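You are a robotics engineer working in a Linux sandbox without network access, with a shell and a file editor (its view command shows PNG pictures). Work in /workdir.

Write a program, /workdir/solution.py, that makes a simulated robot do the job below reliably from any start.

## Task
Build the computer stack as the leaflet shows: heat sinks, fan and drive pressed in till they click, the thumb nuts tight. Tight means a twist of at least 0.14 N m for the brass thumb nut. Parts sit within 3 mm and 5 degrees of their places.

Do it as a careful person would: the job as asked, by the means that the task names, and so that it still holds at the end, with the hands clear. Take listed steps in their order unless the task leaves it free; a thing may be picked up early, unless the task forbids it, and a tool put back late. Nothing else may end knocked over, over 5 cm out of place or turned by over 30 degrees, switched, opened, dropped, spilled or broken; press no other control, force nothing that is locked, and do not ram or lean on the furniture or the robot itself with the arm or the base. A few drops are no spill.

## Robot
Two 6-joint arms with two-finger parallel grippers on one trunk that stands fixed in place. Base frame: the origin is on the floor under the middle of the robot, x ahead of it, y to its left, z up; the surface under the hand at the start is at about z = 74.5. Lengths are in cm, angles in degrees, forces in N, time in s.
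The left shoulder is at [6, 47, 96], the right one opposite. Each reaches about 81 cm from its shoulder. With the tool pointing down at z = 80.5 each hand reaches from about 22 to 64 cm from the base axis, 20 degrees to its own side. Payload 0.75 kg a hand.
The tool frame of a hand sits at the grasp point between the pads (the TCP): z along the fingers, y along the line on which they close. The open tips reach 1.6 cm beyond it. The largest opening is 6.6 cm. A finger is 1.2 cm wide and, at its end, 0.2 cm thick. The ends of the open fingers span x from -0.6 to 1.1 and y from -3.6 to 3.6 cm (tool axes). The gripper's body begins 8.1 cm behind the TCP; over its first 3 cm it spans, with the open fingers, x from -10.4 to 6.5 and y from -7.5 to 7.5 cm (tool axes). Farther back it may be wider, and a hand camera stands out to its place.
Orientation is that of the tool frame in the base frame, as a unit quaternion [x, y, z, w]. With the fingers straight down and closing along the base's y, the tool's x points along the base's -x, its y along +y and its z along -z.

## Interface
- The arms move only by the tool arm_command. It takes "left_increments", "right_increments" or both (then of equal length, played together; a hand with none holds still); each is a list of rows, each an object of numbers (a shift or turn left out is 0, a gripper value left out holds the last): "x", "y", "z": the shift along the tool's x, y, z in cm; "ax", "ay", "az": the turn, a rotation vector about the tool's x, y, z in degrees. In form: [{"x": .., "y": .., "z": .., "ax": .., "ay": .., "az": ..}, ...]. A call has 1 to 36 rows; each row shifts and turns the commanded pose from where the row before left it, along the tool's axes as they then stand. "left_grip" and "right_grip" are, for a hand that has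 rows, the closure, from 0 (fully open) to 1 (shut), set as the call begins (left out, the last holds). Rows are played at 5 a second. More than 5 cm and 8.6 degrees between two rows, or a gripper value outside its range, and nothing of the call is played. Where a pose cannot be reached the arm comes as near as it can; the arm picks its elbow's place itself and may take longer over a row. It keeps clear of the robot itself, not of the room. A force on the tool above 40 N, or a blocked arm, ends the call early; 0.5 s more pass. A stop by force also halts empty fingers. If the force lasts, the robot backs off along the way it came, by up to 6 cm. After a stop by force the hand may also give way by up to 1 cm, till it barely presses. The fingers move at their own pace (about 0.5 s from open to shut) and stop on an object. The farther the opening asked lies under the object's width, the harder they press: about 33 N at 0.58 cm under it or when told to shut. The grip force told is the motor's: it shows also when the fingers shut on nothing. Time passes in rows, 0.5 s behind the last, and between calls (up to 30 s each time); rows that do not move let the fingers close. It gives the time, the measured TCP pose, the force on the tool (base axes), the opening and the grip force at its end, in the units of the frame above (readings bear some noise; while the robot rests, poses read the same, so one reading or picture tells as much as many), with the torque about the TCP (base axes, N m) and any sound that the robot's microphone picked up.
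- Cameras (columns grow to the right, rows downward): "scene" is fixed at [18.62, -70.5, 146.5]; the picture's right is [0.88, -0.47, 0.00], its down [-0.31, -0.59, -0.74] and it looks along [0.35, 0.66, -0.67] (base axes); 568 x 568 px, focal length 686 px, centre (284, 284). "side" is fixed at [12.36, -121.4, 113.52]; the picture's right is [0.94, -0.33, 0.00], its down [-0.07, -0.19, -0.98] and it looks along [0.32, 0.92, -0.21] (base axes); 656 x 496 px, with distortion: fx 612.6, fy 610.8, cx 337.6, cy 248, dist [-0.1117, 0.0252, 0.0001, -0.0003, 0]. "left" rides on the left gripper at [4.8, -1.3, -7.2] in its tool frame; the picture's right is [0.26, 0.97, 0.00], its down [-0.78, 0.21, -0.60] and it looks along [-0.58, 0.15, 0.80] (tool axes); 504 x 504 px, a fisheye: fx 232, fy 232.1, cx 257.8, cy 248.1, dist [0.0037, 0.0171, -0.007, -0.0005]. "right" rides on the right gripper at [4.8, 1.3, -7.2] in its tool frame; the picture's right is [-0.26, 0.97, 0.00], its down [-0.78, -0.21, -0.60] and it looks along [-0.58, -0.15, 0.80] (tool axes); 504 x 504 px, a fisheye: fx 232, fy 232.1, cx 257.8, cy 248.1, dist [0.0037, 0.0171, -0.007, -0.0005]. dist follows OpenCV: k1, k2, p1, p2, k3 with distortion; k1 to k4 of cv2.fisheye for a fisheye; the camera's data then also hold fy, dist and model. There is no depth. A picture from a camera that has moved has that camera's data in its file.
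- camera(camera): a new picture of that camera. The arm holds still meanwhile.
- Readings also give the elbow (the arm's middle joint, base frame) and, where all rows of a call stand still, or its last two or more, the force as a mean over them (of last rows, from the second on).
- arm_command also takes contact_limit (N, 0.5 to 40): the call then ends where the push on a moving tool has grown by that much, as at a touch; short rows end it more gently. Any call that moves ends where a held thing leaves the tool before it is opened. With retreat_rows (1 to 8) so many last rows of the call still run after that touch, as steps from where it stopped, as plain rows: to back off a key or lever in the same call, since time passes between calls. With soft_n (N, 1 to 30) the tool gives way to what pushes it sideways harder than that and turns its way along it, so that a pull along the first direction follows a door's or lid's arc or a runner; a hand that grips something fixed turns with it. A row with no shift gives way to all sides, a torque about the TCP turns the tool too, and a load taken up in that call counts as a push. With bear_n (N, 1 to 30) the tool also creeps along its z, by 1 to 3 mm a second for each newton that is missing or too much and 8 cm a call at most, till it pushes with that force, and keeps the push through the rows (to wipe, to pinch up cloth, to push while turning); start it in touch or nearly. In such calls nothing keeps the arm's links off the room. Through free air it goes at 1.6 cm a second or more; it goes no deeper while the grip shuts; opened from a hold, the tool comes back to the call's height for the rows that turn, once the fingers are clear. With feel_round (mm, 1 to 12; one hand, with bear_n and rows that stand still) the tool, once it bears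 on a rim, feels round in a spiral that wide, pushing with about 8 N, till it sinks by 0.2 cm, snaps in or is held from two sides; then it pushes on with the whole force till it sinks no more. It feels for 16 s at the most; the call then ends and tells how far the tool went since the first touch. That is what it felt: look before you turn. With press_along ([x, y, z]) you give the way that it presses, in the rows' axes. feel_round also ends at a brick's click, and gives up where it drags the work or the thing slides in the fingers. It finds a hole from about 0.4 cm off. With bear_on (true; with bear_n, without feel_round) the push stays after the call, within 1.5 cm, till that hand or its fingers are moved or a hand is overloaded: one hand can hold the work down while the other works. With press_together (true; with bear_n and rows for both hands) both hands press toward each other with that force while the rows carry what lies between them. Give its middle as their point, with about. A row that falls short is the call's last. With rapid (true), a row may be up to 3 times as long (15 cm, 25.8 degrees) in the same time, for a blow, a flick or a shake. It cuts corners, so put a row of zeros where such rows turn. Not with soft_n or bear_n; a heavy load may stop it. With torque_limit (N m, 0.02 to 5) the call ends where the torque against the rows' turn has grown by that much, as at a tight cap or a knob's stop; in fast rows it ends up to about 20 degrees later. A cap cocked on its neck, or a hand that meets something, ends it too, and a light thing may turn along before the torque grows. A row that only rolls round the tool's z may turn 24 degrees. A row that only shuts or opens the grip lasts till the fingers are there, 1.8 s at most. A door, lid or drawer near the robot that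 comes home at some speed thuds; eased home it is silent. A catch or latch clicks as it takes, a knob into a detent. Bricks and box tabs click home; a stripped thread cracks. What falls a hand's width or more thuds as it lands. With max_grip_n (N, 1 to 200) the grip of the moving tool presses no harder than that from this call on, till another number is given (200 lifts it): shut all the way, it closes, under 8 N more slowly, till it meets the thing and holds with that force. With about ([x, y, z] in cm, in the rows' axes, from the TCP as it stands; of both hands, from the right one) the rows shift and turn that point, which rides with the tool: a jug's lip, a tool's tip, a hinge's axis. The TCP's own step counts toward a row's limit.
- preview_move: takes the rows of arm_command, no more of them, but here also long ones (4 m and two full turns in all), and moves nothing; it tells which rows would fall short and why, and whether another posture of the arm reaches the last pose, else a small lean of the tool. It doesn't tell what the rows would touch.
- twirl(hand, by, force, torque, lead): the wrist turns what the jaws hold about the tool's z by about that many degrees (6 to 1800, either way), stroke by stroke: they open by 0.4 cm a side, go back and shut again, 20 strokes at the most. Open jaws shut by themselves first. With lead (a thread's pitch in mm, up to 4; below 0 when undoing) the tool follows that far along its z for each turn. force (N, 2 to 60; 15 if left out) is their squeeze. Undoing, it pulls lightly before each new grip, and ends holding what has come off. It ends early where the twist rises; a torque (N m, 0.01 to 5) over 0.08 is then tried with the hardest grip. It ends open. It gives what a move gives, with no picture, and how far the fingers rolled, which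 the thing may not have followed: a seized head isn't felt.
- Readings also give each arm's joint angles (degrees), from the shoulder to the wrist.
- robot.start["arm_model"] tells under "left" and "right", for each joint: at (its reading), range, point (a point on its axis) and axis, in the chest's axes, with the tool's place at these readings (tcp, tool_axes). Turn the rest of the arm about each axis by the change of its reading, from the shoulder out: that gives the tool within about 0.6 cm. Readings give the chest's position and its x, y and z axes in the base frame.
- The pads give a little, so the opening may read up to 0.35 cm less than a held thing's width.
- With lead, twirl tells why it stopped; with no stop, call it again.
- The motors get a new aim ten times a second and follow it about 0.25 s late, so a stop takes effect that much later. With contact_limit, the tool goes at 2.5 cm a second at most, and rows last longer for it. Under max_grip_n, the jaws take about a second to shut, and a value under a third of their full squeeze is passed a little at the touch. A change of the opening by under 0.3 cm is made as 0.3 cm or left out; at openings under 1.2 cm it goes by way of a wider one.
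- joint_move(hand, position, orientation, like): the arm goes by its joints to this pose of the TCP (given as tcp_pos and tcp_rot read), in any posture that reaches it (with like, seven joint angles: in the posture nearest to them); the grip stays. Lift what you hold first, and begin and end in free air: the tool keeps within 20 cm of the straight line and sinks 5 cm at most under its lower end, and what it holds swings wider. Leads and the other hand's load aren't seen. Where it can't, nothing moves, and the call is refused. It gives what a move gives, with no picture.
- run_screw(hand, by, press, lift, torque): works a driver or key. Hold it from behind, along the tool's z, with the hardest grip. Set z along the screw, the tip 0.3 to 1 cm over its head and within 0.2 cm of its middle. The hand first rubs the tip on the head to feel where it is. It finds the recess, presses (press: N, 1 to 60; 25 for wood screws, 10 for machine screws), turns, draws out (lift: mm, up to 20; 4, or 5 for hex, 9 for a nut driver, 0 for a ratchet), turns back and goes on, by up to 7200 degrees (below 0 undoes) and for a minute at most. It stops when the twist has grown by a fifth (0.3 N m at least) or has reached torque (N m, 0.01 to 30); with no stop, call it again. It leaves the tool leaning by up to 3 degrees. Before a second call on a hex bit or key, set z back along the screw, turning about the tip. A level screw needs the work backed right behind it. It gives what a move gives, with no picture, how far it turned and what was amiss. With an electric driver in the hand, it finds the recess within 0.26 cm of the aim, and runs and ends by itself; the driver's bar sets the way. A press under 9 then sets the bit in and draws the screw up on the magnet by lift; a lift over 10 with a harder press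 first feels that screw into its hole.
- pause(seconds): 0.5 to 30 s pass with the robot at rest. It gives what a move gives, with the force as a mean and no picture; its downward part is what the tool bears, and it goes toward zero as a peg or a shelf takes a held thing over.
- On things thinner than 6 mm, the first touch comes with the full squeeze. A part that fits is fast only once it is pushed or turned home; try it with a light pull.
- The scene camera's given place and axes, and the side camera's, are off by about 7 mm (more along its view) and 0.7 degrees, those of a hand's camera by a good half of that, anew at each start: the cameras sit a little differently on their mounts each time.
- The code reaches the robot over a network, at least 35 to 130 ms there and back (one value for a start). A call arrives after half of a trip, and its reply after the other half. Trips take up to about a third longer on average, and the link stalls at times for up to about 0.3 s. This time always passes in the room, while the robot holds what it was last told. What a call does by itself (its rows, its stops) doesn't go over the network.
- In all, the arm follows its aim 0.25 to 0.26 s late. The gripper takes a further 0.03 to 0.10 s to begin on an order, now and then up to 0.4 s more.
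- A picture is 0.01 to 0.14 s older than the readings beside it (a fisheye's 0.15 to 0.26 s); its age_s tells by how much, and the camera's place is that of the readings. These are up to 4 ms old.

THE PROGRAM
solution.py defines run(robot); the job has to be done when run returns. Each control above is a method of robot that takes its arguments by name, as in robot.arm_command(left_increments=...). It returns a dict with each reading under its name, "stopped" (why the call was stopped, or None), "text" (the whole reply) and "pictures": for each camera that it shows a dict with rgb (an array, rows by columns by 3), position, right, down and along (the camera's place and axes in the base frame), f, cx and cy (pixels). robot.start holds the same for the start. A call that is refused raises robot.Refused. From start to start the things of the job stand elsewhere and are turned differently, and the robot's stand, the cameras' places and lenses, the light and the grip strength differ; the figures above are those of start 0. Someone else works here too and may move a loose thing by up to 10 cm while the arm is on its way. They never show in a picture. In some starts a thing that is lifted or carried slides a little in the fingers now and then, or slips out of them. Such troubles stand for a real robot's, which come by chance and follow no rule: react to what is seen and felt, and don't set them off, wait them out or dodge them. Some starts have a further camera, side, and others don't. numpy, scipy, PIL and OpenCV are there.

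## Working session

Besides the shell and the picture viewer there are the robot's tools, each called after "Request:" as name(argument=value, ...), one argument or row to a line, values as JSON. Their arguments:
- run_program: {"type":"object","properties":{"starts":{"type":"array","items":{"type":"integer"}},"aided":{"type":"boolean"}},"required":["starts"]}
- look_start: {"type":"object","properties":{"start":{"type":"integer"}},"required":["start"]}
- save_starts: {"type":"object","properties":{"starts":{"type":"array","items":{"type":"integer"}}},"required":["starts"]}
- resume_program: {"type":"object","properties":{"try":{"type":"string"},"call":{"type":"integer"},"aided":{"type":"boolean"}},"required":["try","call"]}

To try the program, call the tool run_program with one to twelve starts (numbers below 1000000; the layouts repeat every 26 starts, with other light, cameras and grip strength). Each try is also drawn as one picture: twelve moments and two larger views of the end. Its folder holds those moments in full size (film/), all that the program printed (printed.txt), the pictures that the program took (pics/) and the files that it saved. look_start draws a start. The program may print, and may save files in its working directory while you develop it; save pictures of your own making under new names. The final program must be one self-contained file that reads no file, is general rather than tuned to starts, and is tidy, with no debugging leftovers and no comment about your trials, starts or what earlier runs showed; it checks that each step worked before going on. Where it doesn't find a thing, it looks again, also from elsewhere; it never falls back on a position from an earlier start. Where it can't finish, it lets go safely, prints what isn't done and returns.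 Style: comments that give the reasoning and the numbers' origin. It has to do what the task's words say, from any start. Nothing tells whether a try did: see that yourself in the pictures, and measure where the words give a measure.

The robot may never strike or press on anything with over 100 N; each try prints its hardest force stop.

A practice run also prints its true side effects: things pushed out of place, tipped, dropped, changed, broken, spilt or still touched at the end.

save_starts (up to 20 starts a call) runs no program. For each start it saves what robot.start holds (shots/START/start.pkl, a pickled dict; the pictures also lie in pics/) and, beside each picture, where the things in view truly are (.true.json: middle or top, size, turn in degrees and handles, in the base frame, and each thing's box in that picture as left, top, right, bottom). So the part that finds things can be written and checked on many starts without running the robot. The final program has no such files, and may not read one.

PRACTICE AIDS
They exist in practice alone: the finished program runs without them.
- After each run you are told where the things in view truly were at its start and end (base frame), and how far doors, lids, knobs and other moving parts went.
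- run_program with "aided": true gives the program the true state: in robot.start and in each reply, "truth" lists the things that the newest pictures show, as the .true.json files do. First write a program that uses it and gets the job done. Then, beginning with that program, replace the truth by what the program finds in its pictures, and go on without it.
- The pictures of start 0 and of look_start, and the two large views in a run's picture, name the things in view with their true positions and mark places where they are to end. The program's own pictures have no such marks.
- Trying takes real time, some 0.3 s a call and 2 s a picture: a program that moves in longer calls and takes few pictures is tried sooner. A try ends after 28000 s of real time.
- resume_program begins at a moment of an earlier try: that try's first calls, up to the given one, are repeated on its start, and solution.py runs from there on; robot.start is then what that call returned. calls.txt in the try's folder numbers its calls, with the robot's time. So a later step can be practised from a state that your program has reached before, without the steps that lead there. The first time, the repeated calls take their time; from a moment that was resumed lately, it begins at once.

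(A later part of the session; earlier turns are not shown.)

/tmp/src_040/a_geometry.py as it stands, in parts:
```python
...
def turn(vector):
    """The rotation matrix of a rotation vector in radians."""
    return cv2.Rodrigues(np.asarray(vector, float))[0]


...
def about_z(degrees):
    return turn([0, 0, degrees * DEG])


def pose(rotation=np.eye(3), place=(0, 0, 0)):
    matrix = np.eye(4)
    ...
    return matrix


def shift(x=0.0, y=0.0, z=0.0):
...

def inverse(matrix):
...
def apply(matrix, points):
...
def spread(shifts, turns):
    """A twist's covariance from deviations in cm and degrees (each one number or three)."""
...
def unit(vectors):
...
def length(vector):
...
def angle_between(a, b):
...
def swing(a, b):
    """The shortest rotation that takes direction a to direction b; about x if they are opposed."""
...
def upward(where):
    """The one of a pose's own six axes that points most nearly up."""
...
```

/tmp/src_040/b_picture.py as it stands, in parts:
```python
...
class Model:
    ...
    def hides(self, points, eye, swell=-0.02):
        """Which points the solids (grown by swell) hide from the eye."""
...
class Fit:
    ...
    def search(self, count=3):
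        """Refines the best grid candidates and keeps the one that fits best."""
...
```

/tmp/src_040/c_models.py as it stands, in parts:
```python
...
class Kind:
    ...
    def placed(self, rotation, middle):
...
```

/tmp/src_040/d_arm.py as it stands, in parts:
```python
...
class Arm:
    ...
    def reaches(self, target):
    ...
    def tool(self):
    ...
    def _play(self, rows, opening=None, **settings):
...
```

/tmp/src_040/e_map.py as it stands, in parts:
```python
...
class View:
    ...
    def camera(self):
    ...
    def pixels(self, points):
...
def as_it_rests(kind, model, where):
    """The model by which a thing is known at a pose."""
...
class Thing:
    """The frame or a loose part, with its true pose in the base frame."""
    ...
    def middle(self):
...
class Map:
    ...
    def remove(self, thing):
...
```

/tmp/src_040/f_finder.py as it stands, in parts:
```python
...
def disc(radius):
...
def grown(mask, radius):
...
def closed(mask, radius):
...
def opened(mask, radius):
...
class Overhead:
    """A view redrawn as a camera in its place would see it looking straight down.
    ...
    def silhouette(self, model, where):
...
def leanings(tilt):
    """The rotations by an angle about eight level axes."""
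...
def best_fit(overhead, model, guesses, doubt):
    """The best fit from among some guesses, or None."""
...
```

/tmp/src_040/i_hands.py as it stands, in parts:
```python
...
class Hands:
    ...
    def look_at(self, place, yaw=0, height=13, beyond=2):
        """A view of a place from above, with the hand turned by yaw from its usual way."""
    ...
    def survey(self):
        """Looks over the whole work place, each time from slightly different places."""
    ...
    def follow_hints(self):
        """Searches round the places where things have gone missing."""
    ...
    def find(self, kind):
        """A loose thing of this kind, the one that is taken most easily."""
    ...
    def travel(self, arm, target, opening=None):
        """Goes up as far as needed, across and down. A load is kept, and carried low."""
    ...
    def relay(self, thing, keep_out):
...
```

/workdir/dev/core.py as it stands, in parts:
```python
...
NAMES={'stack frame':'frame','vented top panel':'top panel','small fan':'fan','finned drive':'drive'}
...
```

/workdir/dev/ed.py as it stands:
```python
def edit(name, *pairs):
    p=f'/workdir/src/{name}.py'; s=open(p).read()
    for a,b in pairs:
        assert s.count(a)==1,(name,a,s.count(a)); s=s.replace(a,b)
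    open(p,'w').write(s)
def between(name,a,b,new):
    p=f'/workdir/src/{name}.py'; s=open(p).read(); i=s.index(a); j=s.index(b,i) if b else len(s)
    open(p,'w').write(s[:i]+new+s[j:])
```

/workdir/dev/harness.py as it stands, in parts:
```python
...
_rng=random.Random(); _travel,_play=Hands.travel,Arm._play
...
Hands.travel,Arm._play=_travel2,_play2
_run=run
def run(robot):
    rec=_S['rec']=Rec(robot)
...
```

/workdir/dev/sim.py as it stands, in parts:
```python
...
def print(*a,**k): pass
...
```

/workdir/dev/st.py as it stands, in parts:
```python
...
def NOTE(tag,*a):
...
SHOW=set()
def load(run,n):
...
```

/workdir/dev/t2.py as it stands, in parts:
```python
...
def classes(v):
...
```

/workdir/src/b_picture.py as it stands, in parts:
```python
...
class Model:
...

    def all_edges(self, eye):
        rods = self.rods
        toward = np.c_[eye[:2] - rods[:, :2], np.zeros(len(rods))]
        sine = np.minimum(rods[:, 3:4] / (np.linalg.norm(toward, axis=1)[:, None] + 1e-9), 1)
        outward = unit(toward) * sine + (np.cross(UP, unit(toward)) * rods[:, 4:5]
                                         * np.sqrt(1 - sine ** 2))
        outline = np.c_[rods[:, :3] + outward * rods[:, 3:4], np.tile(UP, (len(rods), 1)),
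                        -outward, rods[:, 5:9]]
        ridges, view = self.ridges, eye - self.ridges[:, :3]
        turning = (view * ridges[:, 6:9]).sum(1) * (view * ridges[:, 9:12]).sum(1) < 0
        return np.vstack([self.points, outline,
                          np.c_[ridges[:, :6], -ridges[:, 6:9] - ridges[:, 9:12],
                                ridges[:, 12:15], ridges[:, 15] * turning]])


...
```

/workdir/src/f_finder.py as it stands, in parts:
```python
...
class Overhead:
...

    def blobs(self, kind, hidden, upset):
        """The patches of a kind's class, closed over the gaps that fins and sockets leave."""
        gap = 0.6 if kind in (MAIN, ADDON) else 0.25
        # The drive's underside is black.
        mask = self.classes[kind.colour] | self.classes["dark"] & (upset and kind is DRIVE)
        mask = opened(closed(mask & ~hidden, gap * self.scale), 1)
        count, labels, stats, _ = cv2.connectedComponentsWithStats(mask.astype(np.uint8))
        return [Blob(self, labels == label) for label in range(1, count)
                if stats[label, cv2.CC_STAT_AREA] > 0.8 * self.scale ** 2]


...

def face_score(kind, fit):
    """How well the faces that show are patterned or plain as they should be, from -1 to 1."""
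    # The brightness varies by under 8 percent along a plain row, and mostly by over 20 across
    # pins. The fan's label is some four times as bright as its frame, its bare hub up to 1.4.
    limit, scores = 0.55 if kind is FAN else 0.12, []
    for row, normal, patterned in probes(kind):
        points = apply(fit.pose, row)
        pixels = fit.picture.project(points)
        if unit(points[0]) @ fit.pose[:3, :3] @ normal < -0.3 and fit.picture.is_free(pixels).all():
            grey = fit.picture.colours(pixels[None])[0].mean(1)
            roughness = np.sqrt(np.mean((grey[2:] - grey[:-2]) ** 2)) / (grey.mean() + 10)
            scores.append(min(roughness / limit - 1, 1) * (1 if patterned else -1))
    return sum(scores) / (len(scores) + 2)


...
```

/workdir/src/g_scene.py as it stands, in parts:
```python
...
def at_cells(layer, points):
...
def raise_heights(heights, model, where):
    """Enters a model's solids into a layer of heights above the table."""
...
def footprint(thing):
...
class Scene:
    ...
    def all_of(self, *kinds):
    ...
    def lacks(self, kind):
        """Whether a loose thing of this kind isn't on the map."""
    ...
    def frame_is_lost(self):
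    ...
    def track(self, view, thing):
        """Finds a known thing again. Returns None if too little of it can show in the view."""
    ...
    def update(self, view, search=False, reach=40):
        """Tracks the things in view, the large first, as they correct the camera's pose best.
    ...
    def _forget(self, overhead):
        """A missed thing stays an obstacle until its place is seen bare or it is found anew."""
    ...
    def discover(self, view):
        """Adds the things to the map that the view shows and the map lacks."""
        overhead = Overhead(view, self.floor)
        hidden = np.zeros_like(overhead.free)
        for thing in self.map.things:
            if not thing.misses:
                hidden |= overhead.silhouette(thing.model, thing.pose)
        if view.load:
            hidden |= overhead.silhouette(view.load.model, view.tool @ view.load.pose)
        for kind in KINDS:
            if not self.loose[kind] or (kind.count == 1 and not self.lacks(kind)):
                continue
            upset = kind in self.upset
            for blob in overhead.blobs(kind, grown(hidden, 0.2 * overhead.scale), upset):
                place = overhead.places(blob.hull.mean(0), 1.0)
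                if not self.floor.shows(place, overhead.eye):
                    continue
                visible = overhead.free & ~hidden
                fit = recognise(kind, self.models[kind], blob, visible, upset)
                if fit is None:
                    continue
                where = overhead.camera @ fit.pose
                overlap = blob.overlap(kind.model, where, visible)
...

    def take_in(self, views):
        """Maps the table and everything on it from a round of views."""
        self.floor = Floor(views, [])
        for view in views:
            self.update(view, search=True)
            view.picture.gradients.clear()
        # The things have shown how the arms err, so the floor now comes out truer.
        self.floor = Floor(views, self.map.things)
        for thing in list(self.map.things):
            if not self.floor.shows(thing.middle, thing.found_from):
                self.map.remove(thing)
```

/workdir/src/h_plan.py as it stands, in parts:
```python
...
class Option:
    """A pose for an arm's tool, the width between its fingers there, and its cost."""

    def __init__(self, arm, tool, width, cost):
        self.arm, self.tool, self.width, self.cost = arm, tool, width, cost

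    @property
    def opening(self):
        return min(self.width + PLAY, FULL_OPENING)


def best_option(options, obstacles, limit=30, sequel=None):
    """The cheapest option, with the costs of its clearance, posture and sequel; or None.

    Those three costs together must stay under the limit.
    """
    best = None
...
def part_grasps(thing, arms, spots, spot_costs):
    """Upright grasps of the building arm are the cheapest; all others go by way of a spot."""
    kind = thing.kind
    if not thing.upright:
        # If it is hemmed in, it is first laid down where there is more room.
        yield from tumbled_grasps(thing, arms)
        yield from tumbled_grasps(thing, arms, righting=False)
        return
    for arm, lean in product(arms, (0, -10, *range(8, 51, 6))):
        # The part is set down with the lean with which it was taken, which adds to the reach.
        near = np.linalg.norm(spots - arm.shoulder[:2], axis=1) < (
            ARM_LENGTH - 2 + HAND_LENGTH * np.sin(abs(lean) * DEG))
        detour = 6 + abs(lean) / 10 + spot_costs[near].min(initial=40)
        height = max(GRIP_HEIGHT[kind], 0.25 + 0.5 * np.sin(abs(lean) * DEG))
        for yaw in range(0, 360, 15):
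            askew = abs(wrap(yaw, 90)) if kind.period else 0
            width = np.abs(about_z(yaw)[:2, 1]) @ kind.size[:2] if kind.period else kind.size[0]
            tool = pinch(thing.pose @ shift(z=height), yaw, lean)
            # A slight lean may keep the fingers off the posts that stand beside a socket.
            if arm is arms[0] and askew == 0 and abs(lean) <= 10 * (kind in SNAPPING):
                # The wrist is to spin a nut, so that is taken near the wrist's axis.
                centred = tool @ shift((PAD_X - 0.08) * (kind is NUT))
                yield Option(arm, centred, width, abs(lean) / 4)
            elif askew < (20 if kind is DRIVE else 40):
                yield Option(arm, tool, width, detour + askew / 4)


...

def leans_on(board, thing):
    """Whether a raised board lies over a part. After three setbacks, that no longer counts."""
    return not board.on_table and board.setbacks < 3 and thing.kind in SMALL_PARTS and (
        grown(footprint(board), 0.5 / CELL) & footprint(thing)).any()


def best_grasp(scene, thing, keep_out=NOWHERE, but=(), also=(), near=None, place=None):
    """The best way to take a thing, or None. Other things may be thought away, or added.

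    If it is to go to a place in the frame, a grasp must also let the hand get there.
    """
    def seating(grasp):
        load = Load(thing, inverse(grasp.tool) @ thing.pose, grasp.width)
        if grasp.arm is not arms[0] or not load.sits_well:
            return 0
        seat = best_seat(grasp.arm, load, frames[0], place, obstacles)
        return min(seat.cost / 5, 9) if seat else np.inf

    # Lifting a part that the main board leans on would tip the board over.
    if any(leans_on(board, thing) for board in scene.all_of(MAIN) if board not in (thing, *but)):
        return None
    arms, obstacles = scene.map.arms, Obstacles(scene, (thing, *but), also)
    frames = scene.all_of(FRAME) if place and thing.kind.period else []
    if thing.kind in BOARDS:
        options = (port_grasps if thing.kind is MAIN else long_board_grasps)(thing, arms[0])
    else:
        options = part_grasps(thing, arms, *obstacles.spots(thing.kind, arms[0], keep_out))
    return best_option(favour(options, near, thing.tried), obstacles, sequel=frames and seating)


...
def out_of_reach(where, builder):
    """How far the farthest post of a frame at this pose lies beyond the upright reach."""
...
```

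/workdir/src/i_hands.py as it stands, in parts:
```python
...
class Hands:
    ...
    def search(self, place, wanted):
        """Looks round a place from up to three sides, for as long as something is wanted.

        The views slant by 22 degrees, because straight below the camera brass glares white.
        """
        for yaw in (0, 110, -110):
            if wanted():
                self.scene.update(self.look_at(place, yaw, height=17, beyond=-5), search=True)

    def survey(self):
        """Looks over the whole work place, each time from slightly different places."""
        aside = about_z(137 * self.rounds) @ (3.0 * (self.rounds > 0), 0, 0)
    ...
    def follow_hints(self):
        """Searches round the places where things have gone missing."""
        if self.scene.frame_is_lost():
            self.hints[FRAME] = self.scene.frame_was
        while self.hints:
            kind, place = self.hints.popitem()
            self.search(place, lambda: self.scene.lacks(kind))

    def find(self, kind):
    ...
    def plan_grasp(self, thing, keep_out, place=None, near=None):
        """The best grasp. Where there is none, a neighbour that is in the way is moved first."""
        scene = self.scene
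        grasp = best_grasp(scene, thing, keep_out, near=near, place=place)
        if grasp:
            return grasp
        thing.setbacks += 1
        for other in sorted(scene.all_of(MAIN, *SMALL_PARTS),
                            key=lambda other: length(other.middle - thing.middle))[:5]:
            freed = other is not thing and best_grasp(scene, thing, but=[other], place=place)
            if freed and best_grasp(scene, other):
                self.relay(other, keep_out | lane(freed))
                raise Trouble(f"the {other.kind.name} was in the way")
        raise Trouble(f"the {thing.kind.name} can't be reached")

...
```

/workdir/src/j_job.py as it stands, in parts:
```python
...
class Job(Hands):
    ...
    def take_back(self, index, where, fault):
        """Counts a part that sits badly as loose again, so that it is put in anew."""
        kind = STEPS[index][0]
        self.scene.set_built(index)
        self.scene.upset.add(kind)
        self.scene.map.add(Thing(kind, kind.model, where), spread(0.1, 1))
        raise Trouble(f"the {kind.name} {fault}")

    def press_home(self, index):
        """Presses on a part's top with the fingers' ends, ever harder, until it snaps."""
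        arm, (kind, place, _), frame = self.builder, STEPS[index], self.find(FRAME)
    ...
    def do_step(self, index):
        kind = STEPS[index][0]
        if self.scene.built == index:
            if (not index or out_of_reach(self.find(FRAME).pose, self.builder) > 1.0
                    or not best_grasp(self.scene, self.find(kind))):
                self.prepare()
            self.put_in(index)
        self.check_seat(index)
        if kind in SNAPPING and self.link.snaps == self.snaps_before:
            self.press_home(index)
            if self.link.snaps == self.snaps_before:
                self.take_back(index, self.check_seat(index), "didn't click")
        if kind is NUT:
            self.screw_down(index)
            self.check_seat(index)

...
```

View /workdir/v/a.png

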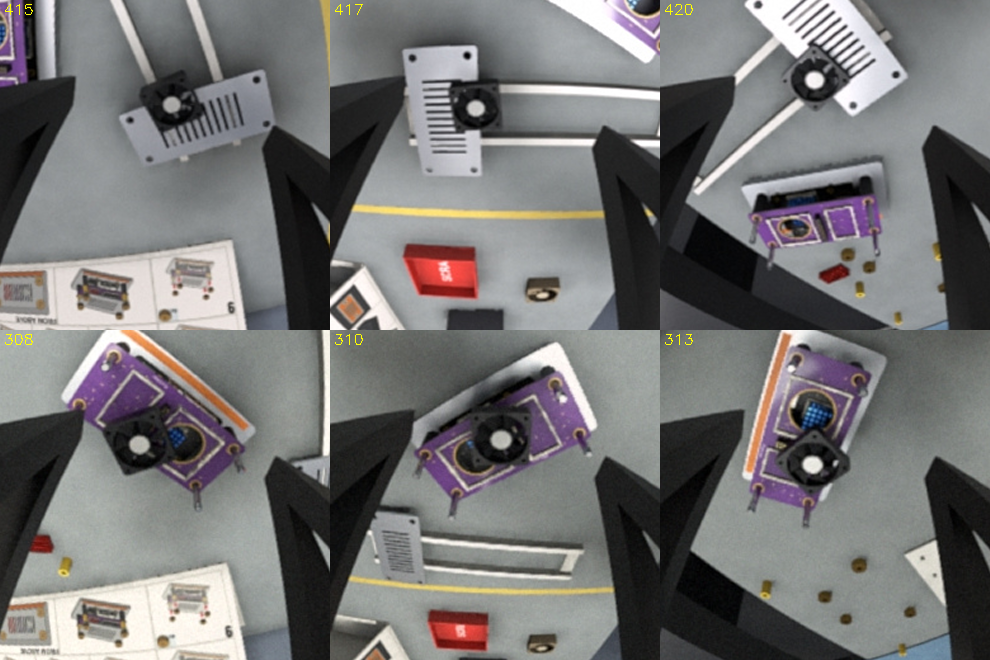

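```bash
cd /workdir && cat src/a_geometry.py | sed -n 20,108p; for r in 038_start101 038_start104 038_start106 038_start109 040_start126 041_start124; do echo $r; grep -h "DROP\|TRUTH\|slipped" runs/$r/notes.txt | tail -3 | cut -c1-160; done
```

```text
    return cv2.Rodrigues(np.asarray(vector, float))[0]


def turn_vector(rotation):
    return Rotation.from_matrix(rotation).as_rotvec()


def about_z(degrees):
    return turn([0, 0, degrees * DEG])


def pose(rotation=np.eye(3), place=(0, 0, 0)):
    matrix = np.eye(4)
    matrix[:3, :3] = rotation
    matrix[:3, 3] = place
    return matrix


def shift(x=0.0, y=0.0, z=0.0):
    return pose(place=(x, y, z))


def inverse(matrix):
    return pose(matrix[:3, :3].T, -matrix[:3, :3].T @ matrix[:3, 3])


def squared_up(matrix):
    """The same pose with the rounding errors taken out of its rotation."""
    return pose(Rotation.from_matrix(matrix[:3, :3]).as_matrix(), matrix[:3, 3])


def apply(matrix, points):
    return np.asarray(points, float) @ matrix[:3, :3].T + matrix[:3, 3]


def from_twist(twist):
    """A pose from three shifts and a rotation vector."""
    return pose(turn(twist[3:]), twist[:3])


def to_twist(matrix):
    return np.r_[matrix[:3, 3], turn_vector(matrix[:3, :3])]


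def spread(shifts, turns):
    """A twist's covariance from deviations in cm and degrees (each one number or three)."""
    return np.diag(np.r_[np.broadcast_to(shifts, 3), np.broadcast_to(turns, 3) * DEG] ** 2)


def in_own_axes(doubt, where):
    """A covariance given in the base's axes, in those of a pose."""
    both = block_diag(where[:3, :3], where[:3, :3])
    return both.T @ doubt @ both


def unit(vectors):
    vectors = np.asarray(vectors, float)
    return vectors / (np.linalg.norm(vectors, axis=-1, keepdims=True) + 1e-12)


def length(vector):
    return float(np.linalg.norm(vector))


def wrap(degrees, period=360):
    return (degrees + period / 2) % period - period / 2


def heading(vector):
    return float(np.arctan2(vector[1], vector[0]) / DEG)


def angle_between(a, b):
    return float(np.arccos(np.clip(unit(a) @ unit(b), -1, 1)) / DEG)


def turn_between(a, b):
    """The angle in degrees by which two poses are turned against each other."""
    return length(turn_vector(a[:3, :3].T @ b[:3, :3])) / DEG


def swing(a, b):
    """The shortest rotation that takes direction a to direction b; about x if they are opposed."""
    return turn(unit(np.cross(a, b) + (1e-7, 0, 0)) * angle_between(a, b) * DEG)


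def upward(where):
    """The one of a pose's own six axes that points most nearly up."""
    return AXES[(AXES @ where[2, :3]).argmax()]
038_start101
159 t311 DROP small heat sink [ 27.79 -12.93  78.11] 0.57
163 t315 TRUTH [([27.8, -13.1, 76.4], 0)]
165 t318 trouble the small heat sink slipped out of the fingers
038_start104
137 t291 DROP large heat sink [40.91 11.93 82.26] 0.23
141 t295 TRUTH [([40.6, 11.6, 78.7], 0)]
143 t297 trouble the large heat sink slipped out of the fingers
038_start106
78 t190 DROP large heat sink [51.76 22.32 83.48] 0.62
82 t193 TRUTH [([51.2, 23.1, 77.7], 0)]
84 t195 trouble the large heat sink slipped out of the fingers
038_start109
491 t867 DROP drive [47.16 14.18 81.32] 0.44
495 t870 TRUTH [([47.3, 14.1, 79.5], 0)]
497 t873 trouble the drive slipped out of the fingers
040_start126
306 t584 trouble the fan slipped out of the fingers
041_start124
413 t769 trouble the fan slipped out of the fingers
```

```bash
cd /workdir && python - <<'E'
exec(open('dev/ed.py').read())
edit('f_finder',('''    def blobs(self, kind, hidden, upset):
        """The patches of a kind's class, closed over the gaps that fins and sockets leave."""
        gap = 0.6 if kind in (MAIN, ADDON) else 0.25
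        # The drive's underside is black.
        mask = self.classes[kind.colour] | self.classes["dark"] & (upset and kind is DRIVE)
        mask = opened(closed(mask & ~hidden, gap * self.scale), 1)
        count, labels, stats, _ = cv2.connectedComponentsWithStats(mask.astype(np.uint8))
''','''    def mask(self, kind, hidden, upset):
        """The pixels of a kind's class, closed over the gaps that fins and sockets leave."""
        gap = 0.6 if kind in (MAIN, ADDON) else 0.25
        # The drive's underside is black.
        mask = self.classes[kind.colour] | self.classes["dark"] & (upset and kind is DRIVE)
        return opened(closed(mask & ~hidden, gap * self.scale), 1).astype(np.uint8)

    def blobs(self, kind, hidden, upset):
        count, labels, stats, _ = cv2.connectedComponentsWithStats(self.mask(kind, hidden, upset))
'''),('''def face_score(kind, fit):''','''def any_rests(kind, middle):
    """Poses about a middle: on each side, level or aslant, and 15 degrees apart."""
    ups = [UP, AXES[0]] + [-UP] * (kind not in SPACERS) + [AXES[1]] * (kind is DRIVE)
    for up in ups:
        yaws = range(0, max(kind.period, 1) if up[2] else 180 if kind in SPACERS else 360, 15)
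        tilts = leanings(0) + leanings(18) * bool(up[2] or kind is not FAN)
        yield [kind.placed(leaning @ about_z(yaw) @ swing(up, UP), middle)
               for yaw in yaws for leaning in tilts]


def fit_to_all(views, model, where, covers):
    """A pose that is known but for its distance in the first view, fitted to all in turn.

    Returns the pose, its doubt and its mean support in a second round.
    """
    ray = inverse(where)[:3, :3] @ unit(where[:3, 3] - views[0].camera[:3, 3])
    doubt, supports = spread(0.1, 5) + block_diag(np.outer(ray, ray), np.zeros((3, 3))), []
    for view in 2 * [*views[1:], views[0]]:
        to_camera = inverse(view.camera)
        fit = Fit(view.picture, model, to_camera @ where, doubt + spread(0.05, 0.5),
                  [(other, to_camera @ at) for other, at in covers]).search()
        where, doubt = view.camera @ fit.pose, fit.covariance
        supports.append(fit.support)
    return where, doubt, np.mean(supports[len(views):])


def face_score(kind, fit):'''))
edit('g_scene',('''    def take_in(self, views):''','''    def perches(self, kind, overheads, around):
        """Places on top of other things, 1.2 cm apart, where the views show a kind's colour."""
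        heights = np.minimum(self.floor.heights, RACK)
        for thing in self.map.things:
            raise_heights(heights, thing.model, thing.pose)
        # Nothing stays on a post or on a rim, and a part may hang over an edge.
        levels = cv2.morphologyEx(heights, cv2.MORPH_OPEN, disc(1.0 / CELL))
        levels = np.where(levels > 0, levels, cv2.dilate(heights.clip(0, RACK), disc(2.0 / CELL)))
        points = np.dstack([GRID, TABLE + levels + 0.3 + kind.size.min() / 2])
        share = np.mean([cv2.remap(
            cv2.GaussianBlur(np.float32(overhead.mask(kind, ~overhead.free, True)), (0, 0),
                             0.25 * kind.size[0] * overhead.scale),
            np.float32(overhead.pixels(points)), None, cv2.INTER_LINEAR)
            for overhead in overheads], 0)
        share *= (levels > 0) & self.floor.own & (np.linalg.norm(GRID - around[:2], axis=-1) < 13)
        while share.max() > 0.45:
            place = points.reshape(-1, 3)[share.argmax()]
            share[np.linalg.norm(GRID - place[:2], axis=-1) < 1.2] = 0
            yield place

    def rummage(self, kind, views, around):
        """Seeks a part that has fallen onto other things, in several views at once."""
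        overheads, results = [Overhead(view, self.floor) for view in views], []
        for place in self.perches(kind, overheads, around):
            covers = [(thing.model, thing.pose) for thing in self.map.things
                      if length(thing.middle - place) < thing.radius + 5]
            for guesses in any_rests(kind, place):
                model = as_it_rests(kind, kind.model, guesses[0])
                fit = best_fit(overheads[0], model, guesses, spread([0.35, 0.35, 0.2], 5))
                where, doubt, support = fit_to_all(views, model, views[0].camera @ fit.pose, covers)
                thing = Thing(kind, kind.model, where)
                inside = any(other.hides(*[apply(inverse(at), [thing.middle])] * 2)[0] for other, at in covers)
                colour = np.mean([overhead.mask(kind, ~overhead.free, True)[
                    overhead.silhouette(kind.model, where) & overhead.free].mean() for overhead in overheads])
                results.append((support, colour, inside, thing, fit.support))
        return results

    def take_in(self, views):'''))
E
cat > dev/t9.py <<'E'
exec(open('/workdir/dev/st.py').read())
def case(run,call,name,show=4):
    job,R=load(run,call); sc=job.scene; kind={k.name:k for k in KINDS}[name]
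    ns=[n for n,h in R.cams if n>call and h in R.arms][:3]
    stop=[k for k in range(call-8,call+1) if R.log[k][2].get('stopped')]
    r=R.log[call][2]; hand=min(('left','right'),key=lambda h:r[h+'_tcp_pos'][2]); around=np.array(r[hand+'_tcp_pos'])
    things=sc.all_of(kind)
    if kind.count==1 and things: sc.map.remove(things[0])
    views=[R.view(n) for n in ns]
    for v in views:
        for t in list(sc.map.things):
            if length(t.middle-v.camera[:3,3])<40: sc.track(v,t)
    truth=[(t['centre'],t['tilt']) for v in views for t in (v.truth or []) if NAMES.get(t['name'],t['name'])==name][:1]
    t0=time.time(); res=sc.rummage(kind,views,around); res.sort(key=lambda r:-r[0])
    print(run,name,ns,'around',around,'truth',truth,'n',len(res),'%.0fs'%(time.time()-t0))
    for r in res[:show]: print('   sup %.2f col %.2f in %d first %.2f'%(r[0],r[1],r[2],r[4]),r[3].middle,upward(r[3].pose),'tilt %.0f'%angle_between(r[3].pose[:3,:3]@upward(r[3].pose),UP))
if __name__=='__main__':
    for c in [('038_start101',165,'small heat sink'),('038_start104',143,'large heat sink'),('038_start106',84,'large heat sink'),('038_start109',497,'drive'),('040_start126',306,'fan'),('041_start124',413,'fan')]: case(*c)
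E
python dev/t9.py
```

```text
038_start101 small heat sink [168, 170, 173] around [25.47 -6.09 86.88] truth [([27.8, -13.1, 76.4], 0)] n 6 10s
   sup 0.49 col 0.64 in 0 first 0.59 [ 27.62 -12.63  76.73] [1. 0. 0.] tilt 21
   sup 0.47 col 0.59 in 0 first 0.58 [ 27.61 -12.52  76.83] [-0. -0. -1.] tilt 18
   sup 0.29 col 0.71 in 1 first 0.54 [29.45 -2.21 75.71] [1. 0. 0.] tilt 23
   sup 0.27 col 0.70 in 1 first 0.59 [29.49 -2.2  75.67] [-0. -0. -1.] tilt 27
038_start104 large heat sink [145, 147, 150] around [41.83 13.63 87.48] truth [([40.6, 11.6, 78.7], 0)] n 21 47s
   sup 0.71 col 0.92 in 0 first 0.59 [40.89 11.9  78.83] [0. 0. 1.] tilt 5
   sup 0.71 col 0.92 in 0 first 0.56 [40.89 11.9  78.83] [0. 0. 1.] tilt 5
   sup 0.71 col 0.92 in 0 first 0.56 [40.89 11.9  78.83] [0. 0. 1.] tilt 5
   sup 0.67 col 0.80 in 1 first 0.52 [40.6  12.23 77.42] [1. 0. 0.] tilt 3
038_start106 large heat sink [86, 88, 91] around [52.23 22.05 86.37] truth [([51.2, 23.1, 77.7], 0)] n 21 40s
   sup 0.62 col 0.92 in 0 first 0.54 [51.6  23.09 77.8 ] [0. 0. 1.] tilt 13
   sup 0.61 col 0.92 in 0 first 0.62 [51.63 23.08 77.78] [0. 0. 1.] tilt 10
   sup 0.57 col 0.13 in 0 first 0.90 [49.31 23.32 77.32] [1. 0. 0.] tilt 28
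   sup 0.57 col 0.91 in 0 first 0.60 [51.62 23.19 77.75] [0. 0. 1.] tilt 2
038_start109 drive [499, 501, 504] around [46.83 13.74 86.2 ] truth [([47.3, 14.1, 79.5], 0)] n 72 163s
   sup 0.84 col 0.95 in 0 first 0.79 [47.13 14.11 79.46] [0. 0. 1.] tilt 1
   sup 0.83 col 0.95 in 0 first 0.79 [47.14 14.1  79.47] [0. 0. 1.] tilt 0
   sup 0.83 col 0.95 in 0 first 0.78 [47.14 14.09 79.48] [0. 0. 1.] tilt 0
   sup 0.83 col 0.95 in 0 first 0.77 [47.14 14.1  79.47] [0. 0. 1.] tilt 0
040_start126 fan [308, 310, 313] around [49.09 19.94 87.02] truth [([48.4, 19.0, 80.2], 0)] n 51 62s
   sup 0.81 col 0.40 in 0 first 0.75 [50.72 22.32 78.77] [-0. -0. -1.] tilt 2
   sup 0.79 col 0.40 in 0 first 0.75 [50.71 22.33 78.77] [-0. -0. -1.] tilt 4
   sup 0.77 col 0.39 in 0 first 0.74 [50.55 22.51 78.86] [-0. -0. -1.] tilt 4
   sup 0.67 col 0.84 in 0 first 0.74 [48.7  19.71 80.12] [0. 0. 1.] tilt 0
041_start124 fan [415, 417, 420] around [46.77 19.64 86.66] truth [([47.7, 20.9, 76.6], 0)] n 39 37s
   sup 0.73 col 0.79 in 0 first 0.76 [47.27 20.74 76.45] [0. 0. 1.] tilt 1
   sup 0.73 col 0.79 in 0 first 0.78 [47.27 20.74 76.45] [0. 0. 1.] tilt 1
   sup 0.73 col 0.79 in 0 first 0.79 [47.27 20.74 76.45] [0. 0. 1.] tilt 1
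   sup 0.73 col 0.79 in 0 first 0.48 [47.27 20.75 76.46] [0. 0. 1.] tilt 1
```

```bash
cd /workdir && python - <<'E'
exec(open('dev/ed.py').read())
between('g_scene','''    def perches(self, kind''','''    def take_in(self, views):''','''    def _perches(self, kind, masks, around):
        """Places on top of other things, 1.2 cm apart, where the views show a kind's colour."""
        heights = np.minimum(self.floor.heights, RACK)
        for thing in self.map.things:
            raise_heights(heights, thing.model, thing.pose)
        # Nothing stays on a post or on a rim, but a part may hang over an edge.
        levels = cv2.morphologyEx(heights, cv2.MORPH_OPEN, disc(0.75 / CELL))
        levels = np.where(levels > 0, levels, cv2.dilate(heights.clip(0, RACK), disc(2.0 / CELL)))
        points = np.dstack([GRID, TABLE + levels + 0.3 + kind.size.min() / 2])
        share = np.mean([cv2.remap(
            cv2.GaussianBlur(np.float32(mask), (0, 0), 0.25 * kind.size[0] * overhead.scale),
            np.float32(overhead.pixels(points)), None, cv2.INTER_LINEAR)
            for overhead, mask in masks.items()], 0)
        share *= (levels > 0) & self.floor.own & (np.linalg.norm(GRID - around[:2], axis=-1) < 13)
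        while share.max() > 0.45:
            place = points.reshape(-1, 3)[share.argmax()]
            share[np.linalg.norm(GRID - place[:2], axis=-1) < 1.2] = 0
            yield place

    def rummage(self, kind, views, around):
        """Seeks a part that has fallen onto other things, in several views at once.

        Such a background offers edges for any model, so the colour must be right as well.
        """
        overheads = [Overhead(view, self.floor) for view in views]
        masks = {overhead: overhead.mask(kind, ~overhead.free, True) for overhead in overheads}
        best, record = None, 0
        for place in self._perches(kind, masks, around):
            covers = [(thing.model, thing.pose) for thing in self.map.things
                      if length(thing.middle - place) < thing.radius + 5 and not thing.misses]
            for guesses in any_rests(kind, place):
                model = as_it_rests(kind, kind.model, guesses[0])
                fit = best_fit(overheads[0], model, guesses, spread([0.35, 0.35, 0.2], 5))
                where, support = fit_to_all(views, model, views[0].camera @ fit.pose, covers)
                thing = Thing(kind, kind.model, where)
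                colour = np.concatenate([mask[overhead.silhouette(model, where) & overhead.free]
                                         for overhead, mask in masks.items()] + [[0]]).mean()
                NOTE("perch", kind.name, support, colour, thing.middle, upward(where))  #DEV
                if support > 0.5 and colour > 0.6 and support + colour > record + 0.04 and not any(
                        other.holds(apply(inverse(at), thing.middle)) for other, at in covers):
                    best, record = thing, support + colour
            if record > 1.45:
                break
        if best:
            NOTE("perched", kind.name, record, best.middle, upward(best.pose))  #DEV
            self.map.add(best, spread(0.12, 3))
            self._forget(overheads[0])

''')
edit('f_finder',('''    Returns the pose, its doubt and its mean support in a second round.''','''    Returns the pose and its mean support in a second round.'''),
('''    return where, doubt, np.mean(supports[len(views):])''','''    return where, np.mean(supports[len(views):])'''))
edit('b_picture',('''    def all_edges(self, eye):''','''    def holds(self, point):
        """Whether a point lies within one of the solids."""
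        return self.hides(point[None], point + 0.01)[0]

    def all_edges(self, eye):'''))
edit('g_scene',('''        hidden = np.zeros_like(overhead.free)
        for thing in self.map.things:
            if not thing.misses:
                hidden |= overhead.silhouette(thing.model, thing.pose)
        if view.load:
            hidden |= overhead.silhouette(view.load.model, view.tool @ view.load.pose)
''','''        held = np.zeros_like(overhead.free)
        if view.load:
            held = overhead.silhouette(view.load.model, view.tool @ view.load.pose)
        hidden = held.copy()
        for thing in self.map.things:
            if not thing.misses:
                hidden |= overhead.silhouette(thing.model, thing.pose)
'''),('''            for blob in overhead.blobs(kind, grown(hidden, 0.2 * overhead.scale), upset):
''','''            # A board that has fallen may lie on top of known things.
            veils = [hidden, held] if upset and kind in BOARDS else [hidden]
            for blob in [blob for veil in veils
                         for blob in overhead.blobs(kind, grown(veil, 0.2 * overhead.scale), upset)]:
'''))
edit('i_hands',('''        The views slant by 22 degrees, because straight below the camera brass glares white.
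        """
        for yaw in (0, 110, -110):
            if wanted():
                self.scene.update(self.look_at(place, yaw, height=17, beyond=-5), search=True)
''','''        The views slant by 22 degrees, because straight below the camera brass glares white.
        """
        views = []
        while len(views) < 3 and wanted():
            views.append(self.look_at(place, (0, 110, -110)[len(views)], height=17, beyond=-5))
            self.scene.update(views[-1], search=True)
        return views
'''),('''        if self.scene.frame_is_lost():
            self.hints[FRAME] = self.scene.frame_was
        while self.hints:
            kind, place = self.hints.popitem()
            self.search(place, lambda: self.scene.lacks(kind))
''','''        scene = self.scene
        if scene.frame_is_lost():
            self.hints[FRAME] = scene.frame_was
        while self.hints:
            kind, place = self.hints.popitem()
            views = self.search(place, lambda: scene.lacks(kind))
            if kind in SMALL_PARTS and kind in scene.upset and scene.lacks(kind):
                scene.rummage(kind, views, place)
'''),('''            self.scene.upset.add(kind)
            self.survey()
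        raise''','''            self.scene.upset.add(kind)
            self.survey()
            for host in self.scene.all_of(FRAME, *BOARDS):
                self.hints[kind] = host.middle
                self.follow_hints()
        raise'''))
between('h_plan','def leans_on(','def best_grasp(','''def weighs_on(other, thing):
    """Whether a raised thing leans or lies on another. After three setbacks that is let pass."""
    if other is thing or other.on_table or other.setbacks > 2:
        return False
    if other.kind is MAIN and thing.kind in SMALL_PARTS:
        return (grown(footprint(other), 0.5 / CELL) & footprint(thing)).any()
    return other.level > thing.level + 0.1 and at_cells(footprint(thing), other.middle)


''')
edit('h_plan',('''    # Lifting a part that the main board leans on would tip the board over.
    if any(leans_on(board, thing) for board in scene.all_of(MAIN) if board not in (thing, *but)):
''','''    # Lifting a thing would tip over whatever leans or lies on it.
    if any(weighs_on(other, thing) for other in scene.all_of(MAIN, *SMALL_PARTS)
           if other not in but):
'''))
edit('e_map',('''    @property
    def on_table(self):
        """Whether it rests on the table itself rather than on the peg plate or the rack."""
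        return self.middle[2] - self.height / 2 < TABLE + 0.3
''','''    @property
    def level(self):
        """How high over the table its underside is."""
        return self.middle[2] - self.height / 2 - TABLE

    @property
    def on_table(self):
        """Whether it rests on the table itself rather than on the peg plate or the rack."""
        return self.level < 0.3
'''))
edit('j_job',('''        if self.scene.built == index:
            if (not index or out_of_reach(self.find(FRAME).pose, self.builder) > 1.0
''','''        if self.scene.built == index:
            frame = self.find(FRAME)
            for thing in self.scene.all_of(*SMALL_PARTS):
                if weighs_on(thing, frame) and not thing.misses:
                    self.relay(thing, NOWHERE)
            if (not index or out_of_reach(frame.pose, self.builder) > 1.0
'''))
E
cat > dev/t9.py <<'E'
exec(open('/workdir/dev/st.py').read())
def case(run,call,name):
    job,R=load(run,call); sc=job.scene; kind={k.name:k for k in KINDS}[name]
    ns=[n for n,h in R.cams if n>call and h in R.arms][:3]
    r=R.log[call][2]; hand=min(('left','right'),key=lambda h:r[h+'_tcp_pos'][2]); around=np.array(r[hand+'_tcp_pos'])
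    things=sc.all_of(kind)
    if kind.count==1 and things: sc.map.remove(things[0])
    views=[R.view(n) for n in ns]
    for v in views:
        for t in list(sc.map.things):
            if length(t.middle-v.camera[:3,3])<40: sc.track(v,t)
    truth=[(t['centre'],t['tilt']) for v in views for t in (v.truth or []) if NAMES.get(t['name'],t['name'])==name][:1]
    t0=time.time(); n0=set(sc.map.things); sc.rummage(kind,views,around)
    print(run,name,ns,'truth',truth,'%.0fs'%(time.time()-t0))
    for t in set(sc.map.things)-n0:
        g=best_grasp(sc,t); print('  ',t.middle,[o.kind.name for o in sc.map.things if weighs_on(t,o)],'grasp',g and (g.arm.hand,round(g.cost,1),round(angle_between(g.tool[:3,2],-UP)),g.width))
if __name__=='__main__':
    SHOW.add('perched')
    for c in [('038_start101',165,'small heat sink'),('038_start104',143,'large heat sink'),('038_start106',84,'large heat sink'),('038_start109',497,'drive'),('040_start126',306,'fan'),('041_start124',413,'fan')]: case(*c)
E
python dev/t9.py
```

```text
038_start101 small heat sink [168, 170, 173] truth [([27.8, -13.1, 76.4], 0)] 7s
perched large heat sink 1.6212088222602885 [40.9  11.9  78.81] [0. 0. 1.]
038_start104 large heat sink [145, 147, 150] truth [([40.6, 11.6, 78.7], 0)] 4s
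   [40.9  11.9  78.81] ['frame'] grasp ('left', np.float64(0.1), 4, np.float64(2.6000000000000005))
perched large heat sink 1.5281697613081069 [51.63 23.08 77.78] [0. 0. 1.]
038_start106 large heat sink [86, 88, 91] truth [([51.2, 23.1, 77.7], 0)] 5s
   [51.63 23.08 77.78] ['frame'] grasp ('left', np.float64(26.3), 2, np.float64(3.1843366656181304))
perched drive 1.7761925979308806 [47.14 14.1  79.47] [0. 0. 1.]
038_start109 drive [499, 501, 504] truth [([47.3, 14.1, 79.5], 0)] 8s
   [47.14 14.1  79.47] ['frame'] grasp ('left', np.float64(0.1), 0, np.float64(4.2))
perched fan 1.5095648936754942 [48.7  19.71 80.12] [0. 0. 1.]
040_start126 fan [308, 310, 313] truth [([48.4, 19.0, 80.2], 0)] 3s
   [48.7  19.71 80.12] ['frame'] grasp ('left', np.float64(0.1), 1, np.float64(4.000000000000001))
perched fan 1.5215512338240047 [47.27 20.74 76.45] [0. 0. 1.]
041_start124 fan [415, 417, 420] truth [([47.7, 20.9, 76.6], 0)] 3s
   [47.27 20.74 76.45] ['top panel'] grasp ('left', np.float64(0.1), 1, np.float64(4.000000000000001))
```

```bash
cd /workdir && python - <<'E'
exec(open('dev/ed.py').read())
edit('h_plan',('''        height = max(GRIP_HEIGHT[kind], 0.25 + 0.5 * np.sin(abs(lean) * DEG))
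''','''        # One that has fallen onto other things is taken by its top, clear of those round it.
        height = max(GRIP_HEIGHT[kind], 0.25 + 0.5 * np.sin(abs(lean) * DEG),
                     (kind.size[2] - 0.5) * (thing.level > 1))
'''))
s=open('dev/harness.py').read()
s=s.replace('''_run=run
''','''_insert=Job.insert; _onto=set()
def _insert2(self,frame,place,entry):
    P=globals().get('ONTO',{}); arm=self.builder; l=arm.load; key=self.scene.built
    if key not in _onto:
        _onto.add(key)
        if _rng.random()<P.get(l.kind.name,P.get('any',0)):
            boards=self.scene.all_of(*BOARDS)
            host=_rng.choice(boards) if boards and (l.kind in BOARDS or _rng.random()<.25) else frame
            hx,hy=(6.4,3.0) if host.kind is not MAIN else (3,2)
            at=apply(host.pose,(_rng.uniform(-hx,hx),_rng.uniform(-hy,hy),0)); at[2]=TABLE+(OVER_POSTS if host is frame else _rng.uniform(4,7))
            tool=shift(*(at-(arm.tool@l.pose)[:3,3]))@arm.tool
            if arm.reaches(tool):
                self.travel(arm,tool); NOTE('DROP',l.kind.name,host.kind.name,at)
                arm._play([{'x':0.}]*2,min(arm.opening+0.35,6.6)); arm._play([{'x':0.}],6.6); arm._play([{'x':0.}],0)
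                T=self.link.robot.camera(camera='scene').get('truth',[]); NOTE('TRUTH',[(t['centre'],t['tilt']) for t in T if NAMES.get(t['name'],t['name']).endswith(l.kind.name)])
                self.go(arm,shift(z=.1)@arm.tool)
    return _insert(self,frame,place,entry)
Job.insert=_insert2
_run=run
''')
open('dev/harness.py','w').write(s)
E
python dev/t9.py 2>&1 | grep grasp; cat > solution.py <<'E'
ONTO={'fan':1,'drive':1,'thumb nut':.6,'add-on board':.6,'large heat sink':.4,'small heat sink':.4,'short spacer':.15,'long spacer':.1,'main board':.4}
exec(open('/workdir/dev/harness.py').read())
E
```

```text
   [40.9  11.9  78.81] ['frame'] grasp ('left', np.float64(0.1), 4, np.float64(2.6000000000000005))
   [51.63 23.08 77.78] ['frame'] grasp ('left', np.float64(0.6), 10, np.float64(2.6000000000000005))
   [47.14 14.1  79.47] ['frame'] grasp ('left', np.float64(0.1), 0, np.float64(4.2))
   [48.7  19.71 80.12] ['frame'] grasp ('left', np.float64(0.1), 1, np.float64(4.000000000000001))
   [47.27 20.74 76.45] ['top panel'] grasp ('left', np.float64(0.1), 1, np.float64(4.000000000000001))
```

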